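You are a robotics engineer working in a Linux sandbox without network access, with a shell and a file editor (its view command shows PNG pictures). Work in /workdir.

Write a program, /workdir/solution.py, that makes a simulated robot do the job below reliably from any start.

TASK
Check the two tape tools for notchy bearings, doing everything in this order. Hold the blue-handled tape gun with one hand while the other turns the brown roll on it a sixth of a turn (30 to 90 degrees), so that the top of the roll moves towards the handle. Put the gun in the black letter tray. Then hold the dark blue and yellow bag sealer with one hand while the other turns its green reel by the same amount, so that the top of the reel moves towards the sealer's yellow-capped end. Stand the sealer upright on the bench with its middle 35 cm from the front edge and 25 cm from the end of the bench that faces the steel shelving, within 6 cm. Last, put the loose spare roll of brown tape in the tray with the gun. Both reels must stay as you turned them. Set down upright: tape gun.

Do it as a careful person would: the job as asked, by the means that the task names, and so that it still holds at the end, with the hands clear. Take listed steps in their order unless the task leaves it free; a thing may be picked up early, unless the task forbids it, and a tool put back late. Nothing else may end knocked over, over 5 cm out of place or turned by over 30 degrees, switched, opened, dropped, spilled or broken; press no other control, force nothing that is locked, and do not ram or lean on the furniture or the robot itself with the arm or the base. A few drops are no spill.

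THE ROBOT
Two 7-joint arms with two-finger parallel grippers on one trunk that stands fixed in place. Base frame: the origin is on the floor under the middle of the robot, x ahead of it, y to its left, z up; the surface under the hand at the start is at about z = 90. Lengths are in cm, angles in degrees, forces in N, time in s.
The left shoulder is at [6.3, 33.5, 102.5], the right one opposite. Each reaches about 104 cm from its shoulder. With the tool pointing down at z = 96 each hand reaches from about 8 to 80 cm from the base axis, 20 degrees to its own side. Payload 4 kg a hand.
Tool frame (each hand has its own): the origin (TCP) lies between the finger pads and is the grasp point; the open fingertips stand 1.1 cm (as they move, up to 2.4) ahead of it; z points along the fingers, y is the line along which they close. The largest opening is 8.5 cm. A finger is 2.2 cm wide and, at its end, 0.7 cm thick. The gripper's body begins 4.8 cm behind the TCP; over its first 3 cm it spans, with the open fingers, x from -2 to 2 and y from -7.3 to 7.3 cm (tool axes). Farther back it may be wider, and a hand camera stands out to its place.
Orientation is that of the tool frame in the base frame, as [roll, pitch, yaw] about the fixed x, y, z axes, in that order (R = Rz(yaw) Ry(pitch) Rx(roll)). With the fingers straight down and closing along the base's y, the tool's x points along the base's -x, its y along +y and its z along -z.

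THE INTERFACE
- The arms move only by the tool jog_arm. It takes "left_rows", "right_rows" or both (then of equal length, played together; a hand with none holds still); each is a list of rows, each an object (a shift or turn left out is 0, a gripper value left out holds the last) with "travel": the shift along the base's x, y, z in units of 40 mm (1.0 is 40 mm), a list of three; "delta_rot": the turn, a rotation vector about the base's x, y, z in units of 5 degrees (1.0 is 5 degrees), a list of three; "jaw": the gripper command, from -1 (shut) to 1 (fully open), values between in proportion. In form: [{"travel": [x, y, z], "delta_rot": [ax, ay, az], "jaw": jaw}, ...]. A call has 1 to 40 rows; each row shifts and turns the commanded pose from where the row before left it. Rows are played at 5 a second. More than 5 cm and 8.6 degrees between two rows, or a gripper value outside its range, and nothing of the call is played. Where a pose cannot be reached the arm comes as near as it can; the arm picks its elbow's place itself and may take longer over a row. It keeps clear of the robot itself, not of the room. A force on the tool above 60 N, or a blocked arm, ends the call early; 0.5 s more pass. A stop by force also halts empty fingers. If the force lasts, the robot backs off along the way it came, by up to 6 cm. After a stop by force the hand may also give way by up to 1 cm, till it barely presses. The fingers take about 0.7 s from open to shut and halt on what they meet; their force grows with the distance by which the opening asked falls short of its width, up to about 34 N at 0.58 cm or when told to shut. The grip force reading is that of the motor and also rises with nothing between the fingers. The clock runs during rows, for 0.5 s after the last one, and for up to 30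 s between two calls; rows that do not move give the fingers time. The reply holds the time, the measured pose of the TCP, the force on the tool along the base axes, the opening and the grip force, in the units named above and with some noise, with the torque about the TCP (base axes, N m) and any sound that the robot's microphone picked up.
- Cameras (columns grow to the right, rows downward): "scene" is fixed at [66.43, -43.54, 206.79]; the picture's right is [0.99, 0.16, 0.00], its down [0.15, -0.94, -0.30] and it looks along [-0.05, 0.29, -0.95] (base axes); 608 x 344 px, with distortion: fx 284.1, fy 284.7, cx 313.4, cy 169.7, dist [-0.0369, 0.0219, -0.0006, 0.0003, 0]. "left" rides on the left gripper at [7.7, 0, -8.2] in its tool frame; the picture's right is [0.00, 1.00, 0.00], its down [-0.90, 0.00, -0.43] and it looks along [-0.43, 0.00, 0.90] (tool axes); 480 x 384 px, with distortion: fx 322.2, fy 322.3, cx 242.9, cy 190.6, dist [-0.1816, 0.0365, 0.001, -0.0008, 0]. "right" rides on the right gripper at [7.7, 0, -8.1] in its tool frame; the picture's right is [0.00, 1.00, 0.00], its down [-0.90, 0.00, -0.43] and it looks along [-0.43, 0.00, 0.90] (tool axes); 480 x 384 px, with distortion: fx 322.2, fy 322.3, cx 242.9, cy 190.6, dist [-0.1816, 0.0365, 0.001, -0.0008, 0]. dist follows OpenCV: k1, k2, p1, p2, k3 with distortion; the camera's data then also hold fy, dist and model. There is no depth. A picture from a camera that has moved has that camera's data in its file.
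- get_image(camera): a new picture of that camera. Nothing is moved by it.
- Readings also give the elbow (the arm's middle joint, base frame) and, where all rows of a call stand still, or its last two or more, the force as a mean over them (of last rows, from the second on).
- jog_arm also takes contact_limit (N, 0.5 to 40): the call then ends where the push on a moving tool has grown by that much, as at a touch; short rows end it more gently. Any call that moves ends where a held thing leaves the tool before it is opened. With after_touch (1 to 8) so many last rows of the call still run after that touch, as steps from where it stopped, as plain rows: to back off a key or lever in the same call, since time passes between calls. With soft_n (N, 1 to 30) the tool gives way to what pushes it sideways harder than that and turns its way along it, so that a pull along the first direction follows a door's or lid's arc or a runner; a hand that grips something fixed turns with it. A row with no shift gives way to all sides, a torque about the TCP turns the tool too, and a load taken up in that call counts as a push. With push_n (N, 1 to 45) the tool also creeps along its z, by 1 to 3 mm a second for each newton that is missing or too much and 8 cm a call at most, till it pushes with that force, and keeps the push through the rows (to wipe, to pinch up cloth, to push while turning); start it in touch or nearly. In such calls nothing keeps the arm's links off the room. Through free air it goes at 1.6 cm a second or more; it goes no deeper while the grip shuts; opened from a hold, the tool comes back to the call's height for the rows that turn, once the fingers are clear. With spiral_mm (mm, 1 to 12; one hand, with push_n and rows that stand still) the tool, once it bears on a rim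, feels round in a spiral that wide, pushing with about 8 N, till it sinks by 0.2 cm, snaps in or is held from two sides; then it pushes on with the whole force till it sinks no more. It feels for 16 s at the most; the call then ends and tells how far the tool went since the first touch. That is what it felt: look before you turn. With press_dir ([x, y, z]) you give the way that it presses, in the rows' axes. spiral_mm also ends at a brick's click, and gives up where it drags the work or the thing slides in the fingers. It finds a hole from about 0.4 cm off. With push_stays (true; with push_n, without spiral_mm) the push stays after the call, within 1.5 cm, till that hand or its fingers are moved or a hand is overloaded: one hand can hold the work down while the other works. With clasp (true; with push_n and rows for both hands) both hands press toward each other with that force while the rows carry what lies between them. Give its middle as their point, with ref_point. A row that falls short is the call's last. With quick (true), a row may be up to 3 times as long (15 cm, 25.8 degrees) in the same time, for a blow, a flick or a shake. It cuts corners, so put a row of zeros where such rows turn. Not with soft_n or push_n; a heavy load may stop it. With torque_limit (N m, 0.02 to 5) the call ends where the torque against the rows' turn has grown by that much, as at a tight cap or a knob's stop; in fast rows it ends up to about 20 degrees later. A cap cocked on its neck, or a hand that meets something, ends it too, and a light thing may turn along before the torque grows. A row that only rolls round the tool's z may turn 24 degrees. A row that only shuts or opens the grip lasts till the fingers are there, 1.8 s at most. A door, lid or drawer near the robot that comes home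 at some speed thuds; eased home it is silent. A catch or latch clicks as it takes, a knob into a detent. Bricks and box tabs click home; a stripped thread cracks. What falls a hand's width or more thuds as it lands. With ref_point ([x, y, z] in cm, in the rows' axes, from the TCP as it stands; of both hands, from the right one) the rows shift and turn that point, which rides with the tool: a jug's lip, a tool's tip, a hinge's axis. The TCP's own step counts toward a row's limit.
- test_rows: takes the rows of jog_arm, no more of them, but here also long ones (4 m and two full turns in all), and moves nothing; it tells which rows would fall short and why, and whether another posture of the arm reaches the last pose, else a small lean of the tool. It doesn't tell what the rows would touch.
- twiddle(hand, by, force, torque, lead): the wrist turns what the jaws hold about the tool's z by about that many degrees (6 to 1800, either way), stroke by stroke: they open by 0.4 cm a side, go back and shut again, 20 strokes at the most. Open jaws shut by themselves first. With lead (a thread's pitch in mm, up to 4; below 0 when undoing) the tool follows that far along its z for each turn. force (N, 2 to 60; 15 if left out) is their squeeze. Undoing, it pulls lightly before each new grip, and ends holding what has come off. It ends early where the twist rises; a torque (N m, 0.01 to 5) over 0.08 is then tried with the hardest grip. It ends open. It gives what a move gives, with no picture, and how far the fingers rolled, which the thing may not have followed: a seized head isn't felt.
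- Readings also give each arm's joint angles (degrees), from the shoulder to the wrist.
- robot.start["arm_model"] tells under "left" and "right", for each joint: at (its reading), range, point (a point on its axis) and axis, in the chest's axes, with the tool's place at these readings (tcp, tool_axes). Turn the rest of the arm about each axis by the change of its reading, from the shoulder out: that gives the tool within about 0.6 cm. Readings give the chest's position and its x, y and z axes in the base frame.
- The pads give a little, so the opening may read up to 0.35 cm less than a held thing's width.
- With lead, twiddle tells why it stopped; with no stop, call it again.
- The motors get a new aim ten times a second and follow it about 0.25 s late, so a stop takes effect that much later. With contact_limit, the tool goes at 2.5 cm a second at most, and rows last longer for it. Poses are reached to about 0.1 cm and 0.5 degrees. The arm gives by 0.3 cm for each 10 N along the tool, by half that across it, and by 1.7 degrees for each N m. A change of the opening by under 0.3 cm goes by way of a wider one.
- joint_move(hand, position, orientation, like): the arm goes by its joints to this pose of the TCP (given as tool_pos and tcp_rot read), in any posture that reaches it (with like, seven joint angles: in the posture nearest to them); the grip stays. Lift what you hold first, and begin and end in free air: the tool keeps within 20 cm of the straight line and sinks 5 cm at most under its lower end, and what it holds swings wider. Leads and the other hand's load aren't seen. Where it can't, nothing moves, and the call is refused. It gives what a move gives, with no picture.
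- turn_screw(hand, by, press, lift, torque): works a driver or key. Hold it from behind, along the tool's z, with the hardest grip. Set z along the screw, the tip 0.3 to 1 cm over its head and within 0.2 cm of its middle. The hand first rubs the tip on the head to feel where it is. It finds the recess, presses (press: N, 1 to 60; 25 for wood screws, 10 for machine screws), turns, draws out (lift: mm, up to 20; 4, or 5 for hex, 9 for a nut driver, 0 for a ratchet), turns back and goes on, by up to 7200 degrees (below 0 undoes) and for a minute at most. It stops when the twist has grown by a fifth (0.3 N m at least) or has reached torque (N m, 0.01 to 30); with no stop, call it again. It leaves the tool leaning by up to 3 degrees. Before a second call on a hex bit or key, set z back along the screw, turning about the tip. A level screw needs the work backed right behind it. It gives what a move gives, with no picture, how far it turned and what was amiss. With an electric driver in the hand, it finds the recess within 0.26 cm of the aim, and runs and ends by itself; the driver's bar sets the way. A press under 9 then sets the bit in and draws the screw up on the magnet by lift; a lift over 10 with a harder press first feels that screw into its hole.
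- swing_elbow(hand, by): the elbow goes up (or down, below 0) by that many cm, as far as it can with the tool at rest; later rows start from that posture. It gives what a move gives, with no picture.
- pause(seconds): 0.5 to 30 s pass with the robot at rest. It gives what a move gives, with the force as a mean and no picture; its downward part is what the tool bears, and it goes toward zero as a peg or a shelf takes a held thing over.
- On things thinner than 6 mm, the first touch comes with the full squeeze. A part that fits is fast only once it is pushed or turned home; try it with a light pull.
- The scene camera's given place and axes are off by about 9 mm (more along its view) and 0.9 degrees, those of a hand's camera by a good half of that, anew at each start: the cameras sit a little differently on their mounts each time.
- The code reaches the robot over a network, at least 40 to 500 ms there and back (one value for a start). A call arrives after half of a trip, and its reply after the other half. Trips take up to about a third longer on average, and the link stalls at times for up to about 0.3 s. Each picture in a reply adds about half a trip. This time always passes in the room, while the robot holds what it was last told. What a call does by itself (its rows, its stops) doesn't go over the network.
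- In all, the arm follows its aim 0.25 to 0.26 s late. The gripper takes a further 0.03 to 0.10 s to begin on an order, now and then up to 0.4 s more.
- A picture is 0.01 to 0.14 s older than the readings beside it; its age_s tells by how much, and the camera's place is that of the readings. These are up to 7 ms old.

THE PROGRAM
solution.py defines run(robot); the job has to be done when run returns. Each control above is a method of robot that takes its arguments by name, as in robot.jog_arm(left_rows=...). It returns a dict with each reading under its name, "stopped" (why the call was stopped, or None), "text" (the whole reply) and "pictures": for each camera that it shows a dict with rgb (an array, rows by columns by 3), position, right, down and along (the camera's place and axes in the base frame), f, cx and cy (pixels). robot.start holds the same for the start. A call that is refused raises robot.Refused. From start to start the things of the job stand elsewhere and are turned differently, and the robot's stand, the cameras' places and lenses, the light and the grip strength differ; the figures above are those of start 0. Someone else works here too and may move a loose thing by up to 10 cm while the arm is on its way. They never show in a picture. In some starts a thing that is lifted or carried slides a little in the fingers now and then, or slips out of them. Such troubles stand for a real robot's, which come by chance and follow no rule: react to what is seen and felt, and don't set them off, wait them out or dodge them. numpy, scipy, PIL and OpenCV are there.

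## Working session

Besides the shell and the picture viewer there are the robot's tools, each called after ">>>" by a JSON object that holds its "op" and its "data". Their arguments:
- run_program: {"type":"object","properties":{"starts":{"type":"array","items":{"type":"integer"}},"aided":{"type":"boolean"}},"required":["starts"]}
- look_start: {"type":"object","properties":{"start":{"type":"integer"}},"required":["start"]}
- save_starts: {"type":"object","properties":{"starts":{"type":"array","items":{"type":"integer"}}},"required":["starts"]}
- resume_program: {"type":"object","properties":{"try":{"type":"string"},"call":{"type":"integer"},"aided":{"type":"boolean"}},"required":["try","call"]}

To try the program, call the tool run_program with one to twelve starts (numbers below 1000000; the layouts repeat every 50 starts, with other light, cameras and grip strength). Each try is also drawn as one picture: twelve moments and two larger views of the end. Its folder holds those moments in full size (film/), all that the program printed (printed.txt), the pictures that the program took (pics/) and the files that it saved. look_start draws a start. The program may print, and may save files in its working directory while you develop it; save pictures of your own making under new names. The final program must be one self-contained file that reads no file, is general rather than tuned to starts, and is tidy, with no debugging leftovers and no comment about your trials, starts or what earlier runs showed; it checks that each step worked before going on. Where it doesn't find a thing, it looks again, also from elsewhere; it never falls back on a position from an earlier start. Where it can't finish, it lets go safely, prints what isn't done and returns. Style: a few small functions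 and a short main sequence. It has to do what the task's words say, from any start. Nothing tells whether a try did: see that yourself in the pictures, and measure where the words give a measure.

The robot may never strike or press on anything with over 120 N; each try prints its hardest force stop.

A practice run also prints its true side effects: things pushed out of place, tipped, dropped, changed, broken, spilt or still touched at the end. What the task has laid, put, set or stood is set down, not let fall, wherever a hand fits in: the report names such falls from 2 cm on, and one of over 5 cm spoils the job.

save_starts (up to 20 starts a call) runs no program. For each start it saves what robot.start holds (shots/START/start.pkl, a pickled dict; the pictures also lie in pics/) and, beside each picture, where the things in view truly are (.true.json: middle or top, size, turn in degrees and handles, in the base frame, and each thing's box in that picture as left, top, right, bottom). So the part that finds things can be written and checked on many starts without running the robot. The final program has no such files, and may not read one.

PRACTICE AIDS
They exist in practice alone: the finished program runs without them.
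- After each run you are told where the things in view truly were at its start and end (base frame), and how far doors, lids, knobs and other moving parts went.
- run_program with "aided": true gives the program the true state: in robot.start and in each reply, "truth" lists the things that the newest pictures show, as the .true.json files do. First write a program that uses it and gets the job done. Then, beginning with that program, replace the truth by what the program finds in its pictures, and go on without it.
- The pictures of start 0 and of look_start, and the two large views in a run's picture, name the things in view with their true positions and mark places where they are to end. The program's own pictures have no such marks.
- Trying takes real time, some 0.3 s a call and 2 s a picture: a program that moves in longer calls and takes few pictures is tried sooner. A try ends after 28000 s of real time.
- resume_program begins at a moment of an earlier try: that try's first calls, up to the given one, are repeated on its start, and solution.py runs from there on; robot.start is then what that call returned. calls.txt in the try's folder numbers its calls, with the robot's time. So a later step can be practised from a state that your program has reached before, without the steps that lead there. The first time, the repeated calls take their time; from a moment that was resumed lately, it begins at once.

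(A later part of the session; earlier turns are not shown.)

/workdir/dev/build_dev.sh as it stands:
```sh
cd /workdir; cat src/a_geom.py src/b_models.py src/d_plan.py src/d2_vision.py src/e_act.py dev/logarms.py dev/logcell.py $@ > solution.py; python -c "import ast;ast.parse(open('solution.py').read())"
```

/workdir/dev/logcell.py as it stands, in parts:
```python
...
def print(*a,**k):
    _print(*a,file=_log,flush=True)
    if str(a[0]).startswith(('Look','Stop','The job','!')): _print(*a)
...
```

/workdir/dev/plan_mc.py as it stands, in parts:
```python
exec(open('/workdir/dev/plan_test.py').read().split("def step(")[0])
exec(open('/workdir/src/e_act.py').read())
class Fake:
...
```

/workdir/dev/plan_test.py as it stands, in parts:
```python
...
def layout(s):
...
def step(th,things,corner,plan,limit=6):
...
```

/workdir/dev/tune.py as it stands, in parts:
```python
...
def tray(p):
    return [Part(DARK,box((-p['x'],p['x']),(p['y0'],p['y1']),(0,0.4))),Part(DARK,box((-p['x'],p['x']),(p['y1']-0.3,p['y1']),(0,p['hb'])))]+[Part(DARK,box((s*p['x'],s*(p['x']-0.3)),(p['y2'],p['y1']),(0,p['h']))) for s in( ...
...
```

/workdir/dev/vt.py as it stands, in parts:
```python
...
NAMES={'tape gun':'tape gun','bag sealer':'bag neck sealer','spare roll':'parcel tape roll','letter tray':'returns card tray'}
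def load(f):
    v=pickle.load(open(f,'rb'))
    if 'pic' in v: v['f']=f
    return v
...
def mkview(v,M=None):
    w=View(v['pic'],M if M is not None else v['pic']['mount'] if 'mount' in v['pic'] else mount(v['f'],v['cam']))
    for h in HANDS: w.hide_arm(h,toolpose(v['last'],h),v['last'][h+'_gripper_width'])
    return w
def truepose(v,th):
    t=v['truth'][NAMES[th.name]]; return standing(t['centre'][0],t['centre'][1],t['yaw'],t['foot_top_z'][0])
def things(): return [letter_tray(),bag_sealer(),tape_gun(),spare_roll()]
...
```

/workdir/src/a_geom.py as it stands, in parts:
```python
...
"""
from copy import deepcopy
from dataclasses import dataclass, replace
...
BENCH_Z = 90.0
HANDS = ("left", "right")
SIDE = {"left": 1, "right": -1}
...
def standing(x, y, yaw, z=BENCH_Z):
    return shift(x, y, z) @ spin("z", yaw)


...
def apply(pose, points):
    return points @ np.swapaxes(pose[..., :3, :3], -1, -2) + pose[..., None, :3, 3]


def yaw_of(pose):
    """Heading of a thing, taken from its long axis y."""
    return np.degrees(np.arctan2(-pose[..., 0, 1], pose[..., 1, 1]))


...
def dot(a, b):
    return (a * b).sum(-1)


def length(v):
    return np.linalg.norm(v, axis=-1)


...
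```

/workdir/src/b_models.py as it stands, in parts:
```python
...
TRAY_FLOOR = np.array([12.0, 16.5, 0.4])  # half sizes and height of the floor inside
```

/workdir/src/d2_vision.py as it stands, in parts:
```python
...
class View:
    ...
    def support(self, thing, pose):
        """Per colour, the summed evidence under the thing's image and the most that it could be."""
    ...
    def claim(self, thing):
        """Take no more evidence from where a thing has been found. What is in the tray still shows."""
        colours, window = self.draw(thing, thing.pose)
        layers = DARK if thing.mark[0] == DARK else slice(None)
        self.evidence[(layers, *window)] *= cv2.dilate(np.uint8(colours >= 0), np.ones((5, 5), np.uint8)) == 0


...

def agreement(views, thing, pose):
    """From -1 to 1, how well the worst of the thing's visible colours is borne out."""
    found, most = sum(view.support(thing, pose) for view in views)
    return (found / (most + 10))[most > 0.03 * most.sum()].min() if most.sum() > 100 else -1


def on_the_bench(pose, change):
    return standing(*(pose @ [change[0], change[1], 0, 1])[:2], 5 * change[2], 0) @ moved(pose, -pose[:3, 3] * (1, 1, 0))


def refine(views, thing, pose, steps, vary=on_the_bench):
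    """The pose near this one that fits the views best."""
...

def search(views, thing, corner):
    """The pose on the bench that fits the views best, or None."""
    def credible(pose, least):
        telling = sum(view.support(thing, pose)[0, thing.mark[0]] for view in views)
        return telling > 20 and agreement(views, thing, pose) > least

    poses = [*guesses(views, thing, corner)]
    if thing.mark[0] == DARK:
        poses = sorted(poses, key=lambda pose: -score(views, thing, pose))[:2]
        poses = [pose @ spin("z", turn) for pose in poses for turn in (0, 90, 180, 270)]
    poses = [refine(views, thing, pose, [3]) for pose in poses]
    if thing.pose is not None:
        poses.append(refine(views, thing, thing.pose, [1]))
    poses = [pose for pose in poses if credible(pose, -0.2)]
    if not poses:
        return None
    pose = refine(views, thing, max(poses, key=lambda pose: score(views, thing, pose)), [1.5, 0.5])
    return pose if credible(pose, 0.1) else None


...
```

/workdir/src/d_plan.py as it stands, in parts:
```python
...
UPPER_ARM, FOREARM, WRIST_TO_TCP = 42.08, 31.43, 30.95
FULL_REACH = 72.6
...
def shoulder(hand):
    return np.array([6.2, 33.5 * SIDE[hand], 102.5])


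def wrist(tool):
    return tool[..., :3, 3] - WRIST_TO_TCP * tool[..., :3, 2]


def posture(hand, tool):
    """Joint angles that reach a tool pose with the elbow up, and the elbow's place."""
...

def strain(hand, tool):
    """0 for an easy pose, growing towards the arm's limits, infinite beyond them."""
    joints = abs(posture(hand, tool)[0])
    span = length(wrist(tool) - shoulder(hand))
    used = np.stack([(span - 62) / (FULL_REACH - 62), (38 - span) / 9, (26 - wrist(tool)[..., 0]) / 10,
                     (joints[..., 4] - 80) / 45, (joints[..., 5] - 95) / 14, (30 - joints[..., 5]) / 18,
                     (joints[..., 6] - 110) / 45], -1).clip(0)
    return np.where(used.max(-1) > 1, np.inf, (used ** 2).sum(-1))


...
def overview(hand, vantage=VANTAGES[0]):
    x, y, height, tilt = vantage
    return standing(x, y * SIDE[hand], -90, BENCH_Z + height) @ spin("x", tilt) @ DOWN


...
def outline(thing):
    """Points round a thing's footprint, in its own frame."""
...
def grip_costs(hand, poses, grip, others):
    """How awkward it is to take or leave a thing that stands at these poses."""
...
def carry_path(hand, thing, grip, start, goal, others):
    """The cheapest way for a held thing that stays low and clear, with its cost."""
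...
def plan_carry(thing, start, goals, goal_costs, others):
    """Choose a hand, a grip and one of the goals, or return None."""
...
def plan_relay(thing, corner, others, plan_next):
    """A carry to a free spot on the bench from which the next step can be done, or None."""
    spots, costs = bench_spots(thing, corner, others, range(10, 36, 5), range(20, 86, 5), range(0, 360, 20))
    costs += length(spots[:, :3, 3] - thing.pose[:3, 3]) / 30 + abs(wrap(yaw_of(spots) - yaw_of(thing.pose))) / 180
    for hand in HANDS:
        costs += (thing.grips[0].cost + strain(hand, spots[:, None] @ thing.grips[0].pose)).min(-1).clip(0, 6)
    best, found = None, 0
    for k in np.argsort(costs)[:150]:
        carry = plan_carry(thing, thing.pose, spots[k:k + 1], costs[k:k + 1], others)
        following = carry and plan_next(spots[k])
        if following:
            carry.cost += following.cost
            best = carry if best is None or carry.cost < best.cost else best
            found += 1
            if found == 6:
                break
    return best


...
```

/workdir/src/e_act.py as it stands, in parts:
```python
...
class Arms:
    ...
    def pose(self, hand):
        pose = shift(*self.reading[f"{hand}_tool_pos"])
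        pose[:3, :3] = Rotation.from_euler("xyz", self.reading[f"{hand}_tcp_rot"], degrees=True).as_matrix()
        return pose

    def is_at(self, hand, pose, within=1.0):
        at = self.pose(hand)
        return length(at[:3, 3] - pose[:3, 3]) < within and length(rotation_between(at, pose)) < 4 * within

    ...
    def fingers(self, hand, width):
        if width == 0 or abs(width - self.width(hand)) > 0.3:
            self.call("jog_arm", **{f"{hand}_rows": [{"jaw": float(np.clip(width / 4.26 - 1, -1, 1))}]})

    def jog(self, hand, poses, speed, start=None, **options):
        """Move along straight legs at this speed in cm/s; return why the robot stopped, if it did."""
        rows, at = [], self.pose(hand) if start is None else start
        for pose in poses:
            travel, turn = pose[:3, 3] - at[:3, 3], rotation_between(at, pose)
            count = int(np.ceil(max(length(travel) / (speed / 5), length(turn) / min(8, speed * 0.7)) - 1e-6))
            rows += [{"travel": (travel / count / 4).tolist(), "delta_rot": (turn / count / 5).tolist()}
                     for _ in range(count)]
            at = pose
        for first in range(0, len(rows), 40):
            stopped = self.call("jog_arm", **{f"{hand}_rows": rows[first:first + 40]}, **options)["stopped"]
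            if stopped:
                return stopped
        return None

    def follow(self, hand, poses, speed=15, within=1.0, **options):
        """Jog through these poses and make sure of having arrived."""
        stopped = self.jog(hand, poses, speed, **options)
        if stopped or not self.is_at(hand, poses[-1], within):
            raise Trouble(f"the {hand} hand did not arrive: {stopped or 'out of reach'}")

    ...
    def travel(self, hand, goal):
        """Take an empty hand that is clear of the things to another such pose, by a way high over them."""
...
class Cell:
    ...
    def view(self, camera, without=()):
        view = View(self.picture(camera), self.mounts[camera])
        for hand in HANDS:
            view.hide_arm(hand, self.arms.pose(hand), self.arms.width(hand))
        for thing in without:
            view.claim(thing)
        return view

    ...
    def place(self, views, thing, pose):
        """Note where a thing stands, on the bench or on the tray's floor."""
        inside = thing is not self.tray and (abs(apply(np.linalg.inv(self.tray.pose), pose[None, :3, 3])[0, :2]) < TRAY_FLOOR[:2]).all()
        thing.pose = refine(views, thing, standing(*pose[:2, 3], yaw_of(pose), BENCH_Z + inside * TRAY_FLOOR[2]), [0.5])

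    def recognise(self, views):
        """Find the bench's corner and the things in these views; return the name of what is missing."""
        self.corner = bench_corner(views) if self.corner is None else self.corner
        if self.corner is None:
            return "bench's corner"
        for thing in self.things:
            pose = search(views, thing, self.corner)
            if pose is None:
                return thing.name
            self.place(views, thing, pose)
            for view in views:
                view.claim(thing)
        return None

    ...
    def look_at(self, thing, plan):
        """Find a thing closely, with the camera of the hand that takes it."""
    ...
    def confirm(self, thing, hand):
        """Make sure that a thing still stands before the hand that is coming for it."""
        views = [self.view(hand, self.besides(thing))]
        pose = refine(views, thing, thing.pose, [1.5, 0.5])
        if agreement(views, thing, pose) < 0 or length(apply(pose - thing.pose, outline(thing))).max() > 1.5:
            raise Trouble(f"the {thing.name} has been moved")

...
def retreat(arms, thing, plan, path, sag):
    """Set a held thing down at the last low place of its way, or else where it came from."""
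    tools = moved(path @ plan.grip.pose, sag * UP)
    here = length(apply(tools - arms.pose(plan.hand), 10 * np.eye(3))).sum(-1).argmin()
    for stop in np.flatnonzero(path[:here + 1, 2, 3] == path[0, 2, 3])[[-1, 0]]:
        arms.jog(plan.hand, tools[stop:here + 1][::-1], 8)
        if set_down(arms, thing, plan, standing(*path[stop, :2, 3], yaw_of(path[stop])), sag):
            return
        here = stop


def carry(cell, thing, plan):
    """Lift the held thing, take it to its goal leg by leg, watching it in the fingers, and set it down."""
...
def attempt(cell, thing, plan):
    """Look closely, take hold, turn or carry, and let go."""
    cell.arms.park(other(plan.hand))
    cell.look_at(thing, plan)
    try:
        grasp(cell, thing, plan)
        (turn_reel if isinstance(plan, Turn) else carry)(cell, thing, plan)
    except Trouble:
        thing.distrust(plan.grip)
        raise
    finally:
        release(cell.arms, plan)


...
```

```bash
cd /workdir; cat dev/logcell.py dev/logarms.py; cat dev/vreplay.py
```

```text
_log=open('log.txt','w')
_print=print
def print(*a,**k):
    _print(*a,file=_log,flush=True)
    if str(a[0]).startswith(('Look','Stop','The job','!')): _print(*a)
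BaseCell=Cell
def _err(cell,th):
    t=cell.arms.truth.get(NAMES[th.name])
    if not t or th.pose is None: return None
    d=np.linalg.inv(standing(t['centre'][0],t['centre'][1],t['yaw'],t['foot_top_z'][0]))@th.pose
    return np.round([d[0,3],d[1,3],d[2,3],0 if th.name=='spare roll' else yaw_of(d)],1).tolist()
class Cell(BaseCell):
    def __init__(s,robot):
        super().__init__(robot); s.arms=LogArms(robot); s.tag='calib'
    def picture(s,cam):
        p=super().picture(cam); s.arms.keep({**p,'mount':s.mounts[cam]},cam,s.tag); return p
    def report(s,th):
        e=_err(s,th); print('ERR',s.tag,th.name,e)
        if e and (max(map(abs,e[:2]))>(1.5 if s.tag=='survey' else 0.7) or abs(e[3])>5): print('! error',s.arms.n-1,s.tag,th.name,e)
    def survey(s):
        s.tag='survey'; super().survey()
        for th in s.things: s.report(th)
        b=s.arms.truth.get('packing bench end')
        if b: print('ERR corner',(s.corner@[35,25,0,1])[:2]-[b['top'][0]-8.5,b['top'][1]+3.5])
    def look_at(s,th,plan):
        print('LOOK',th.name,type(plan).__name__,plan.hand,round(plan.cost,1),plan.grip.width,np.round(plan.goal[:3,3],1) if isinstance(plan,Carry) else '')
        s.tag='look-'+th.name.split()[1]; super().look_at(th,plan); s.report(th)
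    def confirm(s,th,hand):
        s.tag='confirm-'+th.name.split()[1]; super().confirm(th,hand); s.report(th)
    def sag(s,th,plan):
        s.tag='held-'+th.name.split()[1]; v=super().sag(th,plan); t=s.arms.truth.get(NAMES[th.name])
        if t: print('SAG %.1f true %.1f'%(v,(s.arms.pose(plan.hand)@np.linalg.inv(plan.grip.pose))[2,3]-t['foot_top_z'][0]),'tilt',t['tilt'])
        return v
import pickle
NAMES={'tape gun':'tape gun','bag sealer':'bag neck sealer','spare roll':'parcel tape roll','letter tray':'returns card tray'}
class LogArms(Arms):
    def __init__(s,robot):
        super().__init__(robot); s.truth={}; s.shown={}; s.n=0; s.calls=0; s.take(robot.start)
    def take(s,rep):
        ch=[]
        for t in rep.get('truth',[]):
            s.truth[t['name']]=t; o=s.shown.setdefault(t['name'],t)
            if 'centre' in t and t['name'] in NAMES.values() and (np.abs(np.subtract(o['centre'],t['centre'])).max()>0.25 or abs(wrap(o['yaw']-t['yaw']))>1.5 or abs(o['tilt']-t['tilt'])>1.5): ch.append('%s %s y%s t%s'%(t['name'][:8],t['centre'],t['yaw'],t['tilt'])); s.shown[t['name']]=t
            if 'now' in t and 'reel' in t['name'] and abs(o['now']-t['now'])>0.3: ch.append('%s now %s'%(t['name'],t['now'])); s.shown[t['name']]=t
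        return ch
    def call(s,control,**a):
        s.calls+=1
        try: rep=super().call(control,**a)
        except Trouble as e: print('#%d REFUSED'%s.calls,e,a); raise
        ch=s.take(rep)
        h=a.get('hand') or ('left' if 'left_rows' in a else 'right' if 'right_rows' in a else None) or getattr(s,'lasthand',None); s.lasthand=h
        r=s.reading
        print('#%d %.1f %s'%(s.calls,r['time_s'],control[:3]),*((h[0],np.round(r[h+'_tool_pos'],1).tolist(),'F',r[h+'_force'],'w',r[h+'_gripper_width']) if h and control!='get_image' else ()),'STOP '+rep['stopped'].split('):')[-1][:60] if rep['stopped'] else '',*['>>'+c for c in ch],*['%s=%s'%(k,str(v)[:90]) for k,v in rep.items() if not k.startswith(('left','right','chest','stopped','taken')) and k not in('text','time_s','truth','pictures')])
        return rep
    def snap(s,cam,tag):
        rep=s.call('get_image',camera=cam); s.keep(rep['pictures'][cam],cam,tag)
    def keep(s,pic,cam,tag):
        pickle.dump({'pic':pic,'truth':dict(s.truth),'cam':cam,'tag':tag,'last':{k:v for k,v in s.reading.items() if k not in('pictures','truth','arm_model')}},open(f'v{s.n:03d}_{cam}_{tag}.pkl','wb')); s.n+=1
exec(open('/workdir/dev/vt.py').read().split("if __name__")[0])
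T={t.name.split()[1]:t for t in things()}; R={}; rng=np.random.default_rng(0)
for f in sum([sorted(glob.glob(a)) for a in sys.argv[1:]],[]):
    tag=f.split('_')[-1][:-4]
    if not tag.startswith(('look','confirm')): continue
    v=load(f); th=T[tag.split('-')[1]]; w=mkview(v); p0=truepose(v,th)
    if v['truth'][NAMES[th.name]]['tilt']>3: continue
    for o in T.values():
        if o is not th and NAMES[o.name] in v['truth']: o.pose=truepose(v,o); w.claim(o)
    b=v['truth']['packing bench end']['top']; corner=standing(b[0]-43.5,b[1]-21.5,0)
    th.pose=on_the_bench(p0,rng.normal(0,0.25 if tag[0]=='l' else 0.1,3))
    p=search([w],th,corner) if tag[0]=='l' else refine([w],th,th.pose,[1.5,0.5])
    s=w.support(th,p0 if p is None else p); a=(s[0]/(s[1]+10)).round(2)[s[1]>0]
    if p is None: print(f[5:-4],'NONE',a,s[1][s[1]>0]); continue
    e=err(th,p,p0); ag=agreement([w],th,p); R.setdefault(tag,[]).append([*e,ag])
    if abs(e[:2]).max()>0.6 or abs(e[2])>2.5 or ag<0.25: print(f[5:-4],e,'agree %.2f'%ag,a,s[1][s[1]>0])
for k,e in R.items(): print(k,len(e),np.mean(e,0).round(2),np.std(e,0).round(2))
```

```bash
cd /workdir; ls runs | tail -30; sed -n 1,40p dev/plan_test.py; cat dev/why.sh dev/sags.sh; grep -l "has been moved" runs/*/log.txt runs/*/*/log.txt 2>/dev/null
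```

```text
008_start20
008_start3
008_start42
009_start3
010_start3
011_start0
011_start1
011_start13
012_start52
012_start54
013_start52
014_start52
015_start52
015_start55
015_start56
015_start57
015_start58
015_start59
016_start60
016_start61
016_start62
016_start63
016_start64
016_start65
016_start66
016_start67
016_start68
016_start69
016_start70
016_start71
import json,sys,time
exec(''.join(open(f'/workdir/src/{n}.py').read() for n in ['a_geom','b_models','d_plan']))
NAMES={'tape gun':'tape gun','bag sealer':'bag neck sealer','spare roll':'parcel tape roll','letter tray':'returns card tray'}
def layout(s):
    T={}
    for c in ['scene','left','right']:
        for t in json.load(open(f'/workdir/shots/{s}/pics/000_{c}.true.json'))['things']: T.setdefault(t['name'],t)
    things=[tape_gun(),bag_sealer(),spare_roll(),letter_tray()]
    for th in things:
        t=T[NAMES[th.name]]; th.pose=standing(t['centre'][0],t['centre'][1],t['yaw'])
    b=T['packing bench end']['top']
    return things,standing(b[0]-43.5,b[1]-21.5,0)
def P(p): return '(%.0f,%.0f,%.0f)'%(p[0,3],p[1,3],yaw_of(p))
def step(th,things,corner,plan,limit=6):
    others=[t for t in things if t is not th]; p=plan(th.pose); s=''
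    if p is None or p.cost>limit+3:
        r=plan_relay(th,corner,others,plan)
        if r is not None and (p is None or plan(r.goal).cost+2<p.cost):
            th.pose=r.goal; s='relay%s%s%s h%.0f '%(r.hand[0],'' if r.grip.lifts else 'H',P(th.pose),0); p=plan(th.pose)
    if p is None: return s+'FAIL'
    s+='%s%s%.1f'%(p.hand[0],'' if p.grip.lifts else 'H',p.cost)
    if isinstance(p,Carry): th.pose=p.goal; s+=P(th.pose)+'h%.0f'%(0)
    return s
def sim(s,things,corner):
    gun,sealer,roll,tray=things; O=lambda th:[t for t in things if t is not th]; out=[]; t0=time.time()
    out.append(step(gun,things,corner,lambda p:plan_turn(gun,p,O(gun)),3))
    sp,c=tray_spots(gun,tray,[sealer,roll],range(0,360,10)); c=c+cost_to_follow(gun,sp,roll,tray); sp,c=sp[np.isfinite(c)],c[np.isfinite(c)]
    out.append(step(gun,things,corner,lambda p:plan_carry(gun,p,sp,c,O(gun)),14))
    out.append(step(sealer,things,corner,lambda p:plan_turn(sealer,p,O(sealer)),3))
    sp,c=bench_spots(sealer,corner,O(sealer),[35],[25],range(0,360,15))
    out.append(step(sealer,things,corner,lambda p:plan_carry(sealer,p,sp,c,O(sealer)),13))
    sp,c=tray_spots(roll,tray,[gun,sealer],range(0,360,30))
    out.append(step(roll,things,corner,lambda p:plan_carry(roll,p,sp,c,O(roll)),13))
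    print(s,' | '.join(out),'%.0fs'%(time.time()-t0),flush=True)
if __name__=='__main__':
    for s in eval(sys.argv[1]): sim(s,*layout(s))
# context of each trouble in a run's log
for d in "$@"; do echo "== $d"; grep -B${N:-9} -E "^(Looking|Stopping)" $d/log.txt | grep -v -E "^#[0-9]+ [0-9.]+ get *$|^ERR (survey|corner)" | cut -c1-${W:-150}; done
# real slides (true sag > 0.7) and false sag readings in dev logs
for d in "$@"; do awk -v d=$d '/^LOOK/{n=$2" "$3} /^SAG/{ if($4>0.7||$2>1.2) printf "%s %s seen %s true %s tilt %s\n",d,n,$2,$4,$6}' $d/log.txt; done
runs/015_start56/log.txt
runs/015_start57/log.txt
runs/015_start59/log.txt
runs/016_start60/log.txt
runs/016_start61/log.txt
runs/016_start62/log.txt
runs/016_start64/log.txt
runs/016_start66/log.txt
runs/016_start67/log.txt
runs/016_start69/log.txt
```

```bash
cd /workdir; cat > dev/moves.py <<'E'
import re,sys,glob,numpy as np,json
for f in sorted(sum([glob.glob(a+'/log.txt') for a in sys.argv[1:]],[])):
    last={}
    for l in open(f):
        for n,c,y,t in re.findall(r'>>(bag neck|tape gun|parcel t|returns ) (\[[^\]]*\]) y(\S+) t(\S+)',l):
            c=np.array(json.loads(c)); w=re.search(r' w ([\d.]+)',l)
            last[n]=(c,l)
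    L=open(f).read().split('\n'); prev={}
    for i,l in enumerate(L):
        if 'has been moved' in l or 'not where it was' in l:
            ctx=[x for x in L[max(0,i-9):i] if '>>' in x]
            print(f[5:-8],l[20:50],[re.findall(r'>>.*',x)[0][:50] for x in ctx])
E
python dev/moves.py 'runs/01[56]*'
python - <<'E'
exec(open('/workdir/dev/plan_test.py').read().split("def step(")[0])
R={}
for s in range(50):
    th,c=layout(s)
    for t in th: R.setdefault(t.name,[]).append([t.pose[0,3],t.pose[1,3],np.hypot(*t.pose[:2,3]),t.pose[0,3]-c[0,3],t.pose[1,3]-c[1,3],yaw_of(t.pose)])
for k,v in R.items(): print(k,np.min(v,0).round(),np.max(v,0).round())
E
```

```text
015_start56  the bag sealer is not where i []
015_start56  the bag sealer is not where i []
015_start56  the bag sealer has been moved ['>>bag neck [50.4, 16.6, 97.7] y171.0 t0']
015_start56  the bag sealer is not where i []
015_start57  the spare roll has been moved ['>>parcel t [55.4, -8.4, 92.4] y46.0 t0']
015_start59  the bag sealer has been moved ['>>bag neck [66.5, 23.4, 97.7] y177.0 t0 >>sealer t', '>>bag neck [68.0, 24.9, 97.7] y176.0 t0']
016_start60  the bag sealer has been moved ['>>bag neck [66.5, 25.9, 97.7] y152.0 t0']
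016_start61  the bag sealer has been moved []
016_start61  the bag sealer has been moved []
016_start61  the bag sealer has been moved ['>>bag neck [56.8, 14.0, 97.7] y-178.0 t0']
016_start62  the bag sealer has been moved ['>>bag neck [60.7, 22.8, 97.7] y-170.0 t0 >>sealer ', '>>bag neck [61.3, 20.5, 97.7] y-170.0 t0']
016_start64  the bag sealer has been moved ['>>bag neck [50.1, 35.3, 97.7] y180.0 t0', '>>bag neck [51.5, 39.7, 97.7] y179.0 t0']
016_start66  the bag sealer has been moved ['>>bag neck [66.3, 29.9, 97.7] y-118.0 t0 >>sealer ', '>>bag neck [68.5, 30.1, 97.7] y-118.0 t0']
016_start67  the bag sealer has been moved ['>>bag neck [68.7, 35.2, 97.7] y-178.0 t0', '>>bag neck [70.7, 36.0, 97.7] y-180.0 t0']
016_start69  the bag sealer has been moved ['>>bag neck [53.0, 20.1, 97.7] y106.0 t0', '>>bag neck [50.8, 17.2, 97.7] y106.0 t0']
tape gun [ 43. -34.  46.   7.  20. -73.] [84. -4. 90. 44. 52. 64.]
bag sealer [  41.    3.   50.    5.   58. -180.] [ 78.  39.  84.  38.  89. 180.]
spare roll [  40.  -18.   42.    5.   38. -178.] [ 63.  26.  63.  22.  82. 180.]
letter tray [  74.   -5.   74.   39.   52. -179.] [ 92.  24.  92.  49.  75. 179.]
```

```bash
cd /workdir; grep -E "^(ERR (survey|look|confirm-sealer).*sealer|LOOK|Look|!)" runs/015_start56/log.txt | cut -c1-120; python dev/vreplay.py 'runs/01[56]*/v*_look*.pkl' 'runs/01[56]*/v*_confirm*.pkl' 2>&1 | cut -c1-170 | tail -40
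```

```text
ERR survey bag sealer [-0.2, 0.1, 0.0, -0.5]
LOOK tape gun Turn right 2.5 2.95 
ERR survey bag sealer [-0.2, 0.0, 0.0, -0.6]
LOOK tape gun Carry right 15.1 2.95 [ 60.6 -25.3  90. ]
ERR survey bag sealer [-0.2, 0.1, 0.0, -0.8]
LOOK tape gun Carry right 9.2 5.65 [92.7 -8.3 90.4]
ERR survey bag sealer [-0.2, 0.0, 0.0, -0.7]
LOOK bag sealer Turn left 0.0 2.1 
Looking again, since the bag sealer is not where it was.
ERR survey bag sealer [-0.2, 0.1, 0.0, -0.7]
LOOK bag sealer Turn left 0.0 2.1 
Looking again, since the bag sealer is not where it was.
ERR survey bag sealer [-0.2, 0.0, 0.0, -0.8]
LOOK bag sealer Turn left 0.0 2.1 
ERR look-sealer bag sealer [-0.0, -0.2, 0.0, -0.4]
Looking again, since the bag sealer has been moved.
ERR survey bag sealer [-0.1, 0.1, 0.0, -0.8]
LOOK bag sealer Turn left 0.5 2.1 
Looking again, since the bag sealer is not where it was.
ERR survey bag sealer [-0.1, 0.0, 0.0, -0.7]
LOOK bag sealer Turn left 0.5 2.1 
ERR look-sealer bag sealer [0.2, 0.1, 0.0, -0.0]
ERR confirm-sealer bag sealer [0.2, 0.1, 0.0, -0.0]
ERR confirm-sealer bag sealer [0.2, 0.1, 0.0, -0.0]
ERR survey bag sealer [-0.2, 0.0, 0.0, -0.6]
LOOK bag sealer Carry right 4.5 2.1 [ 80.6 -35.3  90. ]
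ERR look-sealer bag sealer [0.1, -0.3, 0.0, -0.1]
ERR confirm-sealer bag sealer [0.1, -0.3, 0.0, -0.1]
ERR confirm-sealer bag sealer [0.1, -0.3, 0.0, -0.1]
ERR survey bag sealer [-0.2, -0.6, 0.0, -1.0]
LOOK spare roll Carry right 7.1 1.9 [60.6 -5.3 90. ]
ERR survey bag sealer [-0.2, -0.6, 0.0, -0.9]
LOOK spare roll Carry left 6.2 1.9 [86.7  0.9 90.4]
ERR survey bag sealer [-0.2, -0.6, 0.0, -0.7]
016_start61/v050_left_look-sealer [-0.24  0.09 -0.21] agree 0.22 [0.84 0.85 0.22] [ 3136.  1628. 10578.]
015_start55/v036_left_confirm-sealer [ 0.11  0.11 -0.37] agree 0.21 [0.96 0.21 0.77] [ 9086.  1879. 11671.]
016_start60/v033_left_confirm-sealer [-0.04  0.09 -0.24] agree 0.25 [0.81 0.25 0.88] [ 4596.  1733. 11726.]
016_start61/v029_left_confirm-sealer [-0.11  0.22  0.07] agree -0.71 [-0.71  0.96  0.87] [  582.  2843. 11986.]
016_start61/v035_left_confirm-sealer [-0.15  0.19 -0.31] agree -0.95 [-0.95  0.95  0.9 ] [  509.  2790. 12150.]
look-gun 46 [ 0.02 -0.06  0.12  0.75] [0.11 0.17 0.4  0.09]
look-sealer 59 [-0.03 -0.   -0.11  0.6 ] [0.11 0.17 0.33 0.14]
look-roll 27 [ 0.06 -0.06  0.    0.77] [0.13 0.12 0.   0.09]
confirm-gun 92 [ 0.02 -0.08  0.11  0.75] [0.07 0.17 0.5  0.1 ]
confirm-sealer 103 [-0.    0.   -0.05  0.63] [0.08 0.16 0.34 0.26]
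confirm-roll 54 [ 0.05 -0.03  0.    0.8 ] [0.09 0.11 0.   0.09]
```

```bash
cd /workdir; cp -r src src_v3; python - <<'E'
import re
def sub(f,a,b):
    s=open(f).read(); assert s.count(a)==1,(f,a,s.count(a)); open(f,'w').write(s.replace(a,b))
sub('src/a_geom.py','from copy import deepcopy','from contextlib import suppress\nfrom copy import deepcopy')
P='src/d_plan.py'
sub(P,'''def strain(hand, tool):
    """0 for an easy pose, growing towards the arm's limits, infinite beyond them."""
    joints = abs(posture(hand, tool)[0])
    span = length(wrist(tool) - shoulder(hand))
    used = np.stack([(span - 62) / (FULL_REACH - 62), (38 - span) / 9, (26 - wrist(tool)[..., 0]) / 10,
                     (joints[..., 4] - 80) / 45, (joints[..., 5] - 95) / 14, (30 - joints[..., 5]) / 18,
                     (joints[..., 6] - 110) / 45], -1).clip(0)
    return np.where(used.max(-1) > 1, np.inf, (used ** 2).sum(-1))
''','''def leaned(hand, tool):
    """The tool pose, leaned about the TCP as far as an arm at the end of its reach demands."""
    w = wrist(tool) - shoulder(hand)
    axis = np.cross(tool[..., :3, 2], w / length(w)[..., None])
    amount = np.maximum(length(w) - FULL_REACH, 0) / (WRIST_TO_TCP * dot(axis, axis).clip(0.1))
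    far, tool = amount > 0, tool.copy()
    if far.any():
        tool[far, :3, :3] = Rotation.from_rotvec(amount[far, None] * axis[far]).as_matrix() @ tool[far, :3, :3]
    return tool


def strain(hand, tool):
    """0 for an easy pose, growing towards the arm's limits, infinite beyond them."""
    joints = abs(posture(hand, leaned(hand, tool))[0])
    span = length(wrist(tool) - shoulder(hand))
    lacking = np.maximum(span - FULL_REACH, 0)
    used = np.stack([(span - lacking - 62) / 11, (38 - span) / 9, lacking / 6.5, (26 - wrist(tool)[..., 0]) / 10,
                     (joints[..., 4] - 80) / 45, (joints[..., 5] - 95) / 14, (30 - joints[..., 5]) / 18,
                     (joints[..., 6] - 110) / 45], -1).clip(0)
    return np.where(used.max(-1) > 1, np.inf, (used ** 2).sum(-1) + 4 * lacking)
''')
V='src/d2_vision.py'
sub(V,'''def agreement(views, thing, pose):
    """From -1 to 1, how well the worst of the thing's visible colours is borne out."""
    found, most = sum(view.support(thing, pose) for view in views)
    return (found / (most + 10))[most > 0.03 * most.sum()].min() if most.sum() > 100 else -1
''','''def agreement(views, thing, pose, share=0.03):
    """From -1 to 1, how well the worst of the colours with this share of the thing's image is borne out."""
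    found, most = sum(view.support(thing, pose) for view in views)
    return (found / (most + 10))[most > share * most.sum()].min() if most.sum() > 100 else -1
''')
sub(V,'''def search(views, thing, corner):
    """The pose on the bench that fits the views best, or None."""''','''def search(views, thing, corner, needed=0.1):
    """The pose on the bench that fits the views best, or None without the needed agreement."""''')
sub(V,"credible(pose, -0.2)]","credible(pose, needed - 0.3)]")
sub(V,"credible(pose, 0.1) else","credible(pose, needed) else")
A='src/e_act.py'
sub(A,'''        rows, at = [], self.pose(hand) if start is None else start
        for pose in poses:''','''        rows, at = [], self.pose(hand) if start is None else leaned(hand, start)
        for pose in leaned(hand, np.array(poses)):''')
sub(A,"not self.is_at(hand, poses[-1], within)","not self.is_at(hand, leaned(hand, poses[-1]), within)")
sub(A,'''        inside = thing is not self.tray and (abs(apply(np.linalg.inv(self.tray.pose), pose[None, :3, 3])[0, :2]) < TRAY_FLOOR[:2]).all()
        thing.pose = refine(views, thing, standing(*pose[:2, 3], yaw_of(pose), BENCH_Z + inside * TRAY_FLOOR[2]), [0.5])
''','''        floor = BENCH_Z
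        if thing is not self.tray and (abs(np.linalg.solve(self.tray.pose, pose)[:2, 3]) < TRAY_FLOOR[:2]).all():
            floor += TRAY_FLOOR[2]
        thing.pose = refine(views, thing, standing(*pose[:2, 3], yaw_of(pose), floor), [0.5])
''')
sub(A,'''            for hand in HANDS:
                self.arms.travel(hand, overview(hand, vantage))
                self.arms.fingers(hand, 8.6)
            views +=''','''            for hand in sorted(HANDS, key=lambda hand: SIDE[hand] * self.arms.pose(hand)[1, 3]):  # farthest across first
                with suppress(Trouble):
                    self.arms.travel(hand, overview(hand, vantage))
                self.arms.fingers(hand, 8.6)
            views +=''')
sub(A,"pose = search(views, thing, self.corner)\n        if pose is None or","pose = search(views, thing, self.corner, needed=-0.25)\n        if pose is None or")
sub(A,"if agreement(views, thing, pose) < 0 or length(apply(pose - thing.pose, outline(thing))).max() > 1.5:","if agreement(views, thing, pose, 0.15) < -0.1 or length(apply(pose - thing.pose, outline(thing))).max() > 1.5:")
sub(A,'''    here = length(apply(tools - arms.pose(plan.hand), 10 * np.eye(3))).sum(-1).argmin()
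''','''    astray = length(apply(tools - arms.pose(plan.hand), 10 * np.eye(3))[..., :2]).sum(-1)
    here = np.flatnonzero(astray < astray.min() + 0.01)[-1]
''')
sub(A,"tools[stop:here + 1][::-1]","tools[stop:max(here, stop + 1)][::-1]")
sub(A,'''    cell.look_at(thing, plan)
    try:
''','''    try:
        cell.look_at(thing, plan)
''')
E
cat > dev/vconfirm.py <<'E'
exec(open('/workdir/dev/vt.py').read().split("if __name__")[0])
T={t.name.split()[1]:t for t in things()}; rng=np.random.default_rng(0); n=miss=false=0; A=[]
for f in sum([sorted(glob.glob(a)) for a in sys.argv[1:]],[]):
    tag=f.split('_')[-1][:-4]
    v=load(f); th=T[tag.split('-')[1]]; w=mkview(v); p0=truepose(v,th)
    for o in T.values():
        if o is not th and NAMES[o.name] in v['truth']: o.pose=truepose(v,o); w.claim(o)
    def fine(p):
        q=refine([w],th,p,[1.5,0.5]); a=agreement([w],th,q,0.15); d=length(apply(q-p,outline(th))).max(); return not(a<-0.1 or d>1.5),a,d
    ok,a,d=fine(on_the_bench(p0,rng.normal(0,0.1,3))); n+=1; A.append((a,d))
    if not ok: false+=1; print('false',f,a,d)
    for k in range(3):
        t=rng.uniform(0,6.28); r=rng.uniform(2.5,10); ok,a,d=fine(on_the_bench(p0,[r*np.cos(t),r*np.sin(t),rng.uniform(-1,1)]))
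        if ok: miss+=1; print('miss',f,round(r,1),round(np.degrees(t)),round(a,2),round(d,1))
print(n,false,miss,np.min(A,0),np.max(A,0))
E
(OMP_NUM_THREADS=1 python dev/vconfirm.py 'runs/01[56]*/v*_confirm*.pkl' > /tmp/vc.txt 2>&1 &); OMP_NUM_THREADS=1 timeout 560 python dev/plan_mc.py '[111,112,147]+list(range(50,80))' -v | cut -c1-200; cat /tmp/vc.txt
```

```text
111  Tr0 gr7(87,-7,-70)h9 MOVED sealer(81,33,-160) sl20(60,5,180)h2 Tl1 sr3(75,-35,120)h2 rl5(79,1,-120)h9
112  MOVED pe gun(48,-26,19) Tr1 gr12(83,1,-47)h9 Tl1 sl12(70,-30,-135)h8 rl6(79,15,53)h8
147  Tr6 MOVED pe gun(78,-34,42) gr25(60,-20,-100)h1 gl13(86,18,-142)h18 Tl1 sr3(80,-30,120)h2 rl14(89,28,58)h8
50  Tr1 gr7(84,1,-50)h9 Tl2 MOVED sealer(53,23,115) sr4(70,-30,120)h9 rl4(74,6,180)h9
51  Tr0 gr9(76,7,-27)h9 Tl1 MOVED sealer(49,29,139) sr4(70,-30,135)h9 rr10(82,-3,103)h9
52  Tr1 gr13(60,-20,-140)h2 gr8(92,-2,-70)h9 sl5(55,25,180)h2 Tl0 sr5(80,-30,120)h8 MOVED e roll(55,0,37) rl9(84,7,30)h9
53  Tr0 gr6(84,1,-50)h9 MOVED sealer(59,25,126) Tl1 sr5(70,-30,120)h9 rl4(74,6,90)h9
54  Tr1 gr10(88,-2,-46)h9 MOVED sealer(54,30,135) Tl1 sr4(75,-30,135)h9 rl8(86,13,84)h8
55  Tr2 gr10(86,-1,-49)h9 Tl2 sr4(75,-35,105)h9 MOVED e roll(65,-1,176) rl7(84,11,171)h9
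56  Tr2 gr14(60,-25,-160)h1 gl8(92,1,-110)h9 Tl0 MOVED sealer(60,23,175) sr6(80,-35,120)h9 rr9(84,-7,-90)h9
57  gr5(55,-20,-160)h2 MOVED pe gun(54,-26,-162) Tl1 gl8(92,1,-110)h9 Tl1 sr6(80,-35,120)h9 rr8(84,-8,60)h9
58  Tr1 gr12(65,-20,-100)h2 gl9(88,17,-136)h9 MOVED sealer(62,20,109) Tl0 sr4(80,-30,105)h8 rr9(60,-5,-80)h2 rl9(92,27,34)h9
59  Tr1 gr11(55,-20,-160)h2 gl7(87,6,-110)h9 Tl1 MOVED sealer(65,26,173) sl7(55,25,140)h2 sr4(75,-30,135)h8 rr5(79,-2,120)h9
60  MOVED pe gun(54,-24,8) Tr0 gr6(80,-5,-58)h9 Tl0 sr5(70,-30,120)h9 rr4(70,1,122)h9
61  Tr0 gr7(87,-7,-70)h9 MOVED sealer(68,31,-155) sl4(60,15,180)h2 Tl0 sr5(75,-35,135)h8 rl5(79,1,-120)h9
62  Tr1 gr9(81,7,-37)h9 Tl1 MOVED sealer(59,21,-173) sr5(70,-30,150)h9 rr26(87,-6,83)h9
63  Tr2 gr14(65,-20,-100)h1 gl8(84,26,-47)h9 Tl0 MOVED sealer(58,21,156) sr4(75,-25,150)h8 rl9(86,16,53)h9
64  Tr0 gr7(72,11,-19)h9 sl2(50,30,180)h2 MOVED sealer(45,29,177) Tl0 sr5(70,-25,165)h9 rl6(80,3,91)h9
65  MOVED pe gun(53,-33,-41) Tr2 gr6(84,-4,-50)h9 Tl0 sr5(70,-35,150)h9 rl4(74,1,-150)h9
66  Tr0 gr12(88,-6,-32)h9 sl2(50,10,180)h2 Tl0 sr4(75,-35,90)h8 MOVED e roll(59,-15,-66) rl7(81,5,-52)h9
67  Tr1 gr7(87,3,-70)h9 MOVED sealer(69,39,-176) Tl3 sl8(55,5,140)h8 sr2(75,-25,120)h2 rl5(79,11,-150)h9
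68  Tr0 gr7(73,14,-15)h9 MOVED sealer(46,38,166) Tl0 sr5(70,-25,165)h8 rl6(81,6,155)h9
69  Tr3 MOVED pe gun(58,-29,44) gr12(55,-25,180)h2 gl8(77,7,-165)h9 Tl2 sr4(75,-25,90)h8 rl8(84,14,55)h9
70  Tr0 gr6(82,-7,-70)h8 MOVED sealer(53,29,123) Tl1 sr4(70,-35,120)h9 rl5(74,1,-90)h9
71  Tr1 gr9(55,0,-20)h2 gr6(87,3,-70)h9 Tl5 sl7(55,5,140)h8 sr2(75,-25,120)h2 MOVED e roll(47,21,-169) rl5(79,11,150)h9
72  Tr0 gr11(89,-2,-39)h9 sl2(50,15,180)h2 Tl0 sr4(75,-30,120)h9 MOVED e roll(53,-12,67) rl7(85,12,61)h8
73  Tr0 gr7(87,3,-70)h9 sl4(55,35,160)h2 Tl0 sr6(75,-25,150)h9 MOVED e roll(53,14,-140) rl5(79,11,-120)h9
74  Tr0 MOVED pe gun(48,-25,5) gr9(77,-1,-17)h9 Tl2 sl7(60,20,120)h2 sr5(75,-35,120)h9 rr9(83,-8,143)h9
75  Tr1 gr9(78,8,-41)h8 MOVED sealer(57,27,-100) sl3(45,15,180)h2 Tl0 sr4(70,-30,150)h9 rr9(82,-2,29)h9
76  Tr0 gr7(87,-2,-70)h9 sl3(55,30,160)h2 MOVED sealer(63,29,163) Tl0 sr8(75,-30,135)h9 rl5(79,6,-60)h9
77  gr5(55,-30,180)h2 MOVED pe gun(49,-32,178) Tl1 gl9(79,-1,-163)h9 Tl1 sr4(75,-35,120)h8 rl13(87,12,-53)h9
78  gr5(60,-20,-160)h2 Tl2 gr7(87,-2,-70)h9 MOVED sealer(58,13,173) Tl0 sr5(75,-30,135)h9 rl5(79,6,120)h9
79  Tr3 MOVED pe gun(54,-22,-41) gr7(87,-7,-70)h9 sl2(50,25,180)h2 Tl0 sr5(75,-35,135)h9 rl5(79,1,90)h9
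n 33 fails 0 high 32 relays 26 96s
miss runs/016_start62/v074_right_confirm-roll.pkl 9.3 80 -0.08 1.3
249 0 1 [0.26609254 0.05240404] [0.97306013 0.86332892]
```

```bash
cd /workdir; cat > dev/sub.py <<'E'
def sub(f,a,b):
    f='/workdir/src/'+{'g':'a_geom','m':'b_models','p':'d_plan','v':'d2_vision','a':'e_act'}[f]+'.py'
    s=open(f).read(); assert s.count(a)==1,(f,a,s.count(a)); open(f,'w').write(s.replace(a,b))
E
cat > dev/build_final.sh <<'E'
cd /workdir; cat src/a_geom.py src/b_models.py src/d_plan.py src/d2_vision.py src/e_act.py > solution.py; python -c "import ast;ast.parse(open('solution.py').read())"
E
python - <<'E'
exec(open('/workdir/dev/sub.py').read())
sub('a','0.15) < -0.1 or','0.15) < 0 or')
sub('p','''            found += 1
''','''            found += following.cost < following.easy
''')
E
(OMP_NUM_THREADS=1 timeout 560 python dev/plan_mc.py 'range(100,160)' -v > /tmp/mc1.txt &) ; OMP_NUM_THREADS=1 timeout 560 python dev/plan_mc.py '[62]+list(range(160,220))' -v > /tmp/mc2.txt; sleep 20; tail -qn1 /tmp/mc1.txt /tmp/mc2.txt; grep -hE "FAIL|[a-zT][lr](1[7-9]|[2-9][0-9])|T[lr]([89]|1[0-9])" /tmp/mc1.txt /tmp/mc2.txt | cut -c1-200
```

```text
n 60 fails 0 high 58 relays 48 262s
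n 61 fails 0 high 56 relays 47 303s
111  Tr0 gr7(87,-7,-70)h9 MOVED sealer(81,33,-160) sl20(60,5,180)h2 Tl1 sr3(75,-35,120)h2 rl5(79,1,-120)h9
137  Tr5 gr42(65,-30,-120)h1 gl9(84,10,-144)h9 Tl1 MOVED sealer(62,12,-173) sr5(80,-35,120)h9 rl12(87,20,176)h9
147  Tr6 MOVED pe gun(78,-34,42) gr25(60,-20,-100)h1 gl13(86,18,-142)h18 Tl1 sr3(80,-30,120)h2 rl14(89,28,58)h8
187  Tr5 gr42(65,-30,-120)h1 gl9(84,10,-144)h9 MOVED sealer(59,11,-178) Tl1 sr4(80,-35,120)h9 rl12(87,20,176)h9
197  Tr6 gr47(70,-25,-120)h1 gl10(86,18,-142)h9 Tl1 sr3(80,-30,120)h2 MOVED e roll(55,18,-0) rl15(89,28,-2)h9
```

```bash
cd /workdir; cat > /tmp/d1.py <<'E'
exec(open('/workdir/dev/plan_test.py').read().split("def step(")[0])
for n in (37,47):
    things,corner=layout(n); gun,sealer,roll,tray=things; O=[sealer,roll,tray]; print([P(t.pose) for t in things],P(corner))
    for h in HANDS:
        for g in gun.grips:
            c=g.cost+grip_costs(h,gun.pose,g,O); print(h,g.lifts,np.sort(c)[:8].round(1),np.argsort(c)[:8])
    goals={37:standing(65,-30,-120),47:standing(70,-25,-120)}[n][None]
    c=plan_carry(gun,gun.pose,goals,np.zeros(1),O); print(c.cost,c.grip.lifts,grip_costs(c.hand,goals,c.grip,O),grip_costs(c.hand,gun.pose[None],c.grip,O))
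    path,pc=carry_path(c.hand,gun,c.grip,gun.pose,c.goal,O); print(pc,strain(c.hand,path@c.grip.pose)[::2].round(1))
E
python /tmp/d1.py; sed 's#/workdir/src/#/workdir/src_v3/#' dev/plan_test.py > /tmp/pt3.py; sed 's#/workdir/src/#/workdir/src_v3/#; s#/workdir/dev/plan_test.py#/tmp/pt3.py#' dev/plan_mc.py > /tmp/pm3.py; python /tmp/pm3.py '[37,47]' -v
```

```text
['(76,-27,51)', '(63,5,-175)', '(50,-15,175)', '(85,12,176)'] (45,-60,-0)
left True [inf inf inf inf] [0 1 2 3]
left False [inf inf inf inf inf inf inf inf] [0 1 2 3 4 5 6 7]
right True [inf inf inf inf] [0 1 2 3]
right False [ 4.1  4.5  4.6  5.4  5.8 15.3 17.2 20.5] [ 2  1  8  7  0  9 15  3]
30.427827760482668 False [0.93247724] [18.30657971]
8.038770807049143 [14.  13.6 13.  12.2 11.1  9.8  8.2  6.4  4.4  2.1  0.9  0.8  0.6  0.5
  0.4  0.3  0.3  0.2  0.1  0.1  0.   0.1  0.2  0.3]
['(77,-26,41)', '(66,3,175)', '(53,26,-1)', '(88,20,178)'] (45,-55,-0)
left True [inf inf inf inf] [0 1 2 3]
left False [inf inf inf inf inf inf inf inf] [0 1 2 3 4 5 6 7]
right True [inf inf inf inf] [0 1 2 3]
right False [4.  4.3 4.4 5.2 5.5 5.8 7.5 9.4] [ 2  8  1  7 15  0 21  9]
35.572439441564235 False [1.09221744] [21.50988455]
9.875893002108985 [16.5 16.1 15.5 14.7 13.6 12.3 10.8  9.1  7.1  5.   2.7  0.9  0.8  0.7
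  0.6  0.5  0.4  0.4  0.3  0.3  0.2  0.3  0.4]
37  Tr5 gr22(75,-25,-20)h1 gr10(84,14,-44)h9 Tl1 sr5(80,-35,120)h9 rl7(88,4,-124)h9
47  Tr6 gr22(65,-35,-120)h1 gl10(86,18,-142)h9 Tl1 sr3(80,-30,120)h2 rl9(65,0,20)h2 rl8(92,28,28)h9
n 2 fails 0 high 1 relays 3 27s
```

```bash
cd /workdir; python - <<'E'
exec(open('/workdir/dev/sub.py').read())
sub('p','found += following.cost < following.easy','found += carry.cost < carry.easy + following.easy')
E
(OMP_NUM_THREADS=1 timeout 560 python dev/plan_mc.py 'range(0,50)' -v > /tmp/mc1.txt &) ; OMP_NUM_THREADS=1 timeout 560 python dev/plan_mc.py '[62,111,147]+list(range(250,300))' -v > /tmp/mc2.txt; sleep 10; tail -qn1 /tmp/mc1.txt /tmp/mc2.txt; grep -hE "FAIL|[a-zT][lr](1[7-9]|[2-9][0-9])|T[lr]([89]|1[0-9])" /tmp/mc1.txt /tmp/mc2.txt | cut -c1-200; sh dev/build_final.sh
```

```text
n 50 fails 0 high 48 relays 39 142s
n 53 fails 0 high 49 relays 41 178s
12  Tr1 gr9(81,7,-37)h9 Tl1 sl12(70,-30,-135)h8 rr26(87,-6,83)h9
37  Tr5 gr22(70,-30,-20)h1 gr10(83,14,-34)h9 Tl1 sr5(80,-35,120)h9 rr8(55,-15,160)h2 rl7(88,4,146)h9
46  Tr2 gr8(81,8,-39)h9 Tl0 sr4(75,-30,105)h9 rl26(83,-3,-9)h8
47  Tr6 gr21(65,-35,-120)h1 gl10(86,18,-142)h9 Tl1 sr3(80,-30,120)h2 rl14(89,28,58)h8
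62  Tr1 gr9(81,7,-37)h9 Tl1 MOVED sealer(59,21,-173) sr5(70,-30,150)h9 rr26(87,-6,83)h9
111  Tr0 gr7(87,-7,-70)h9 MOVED sealer(81,33,-160) sl20(60,5,180)h2 Tl1 sr3(75,-35,120)h2 rl5(79,1,-120)h9
147  Tr6 MOVED pe gun(78,-34,42) gr25(60,-20,-100)h1 gl13(86,18,-142)h18 Tl1 sr3(80,-30,120)h2 rl14(89,28,58)h8
262  Tr1 gr9(81,7,-37)h9 Tl1 MOVED sealer(62,26,-172) sl12(70,-30,-135)h8 rr26(87,-6,83)h9
287  Tr5 gr22(70,-30,-20)h1 gr10(83,14,-34)h9 Tl1 sr5(80,-35,120)h9 MOVED e roll(52,-24,174) rl7(88,4,176)h9
296  Tr2 MOVED pe gun(59,-34,-21) gr9(81,8,-39)h9 Tl0 sr4(75,-30,105)h9 rl26(83,-3,-9)h8
297  MOVED pe gun(80,-22,47) gr13(55,-5,20)h1 Tr1 gr19(55,-15,-160)h2 gl13(86,18,-142)h18 Tl1 sr3(80,-30,120)h2 rl14(89,28,58)h8
```

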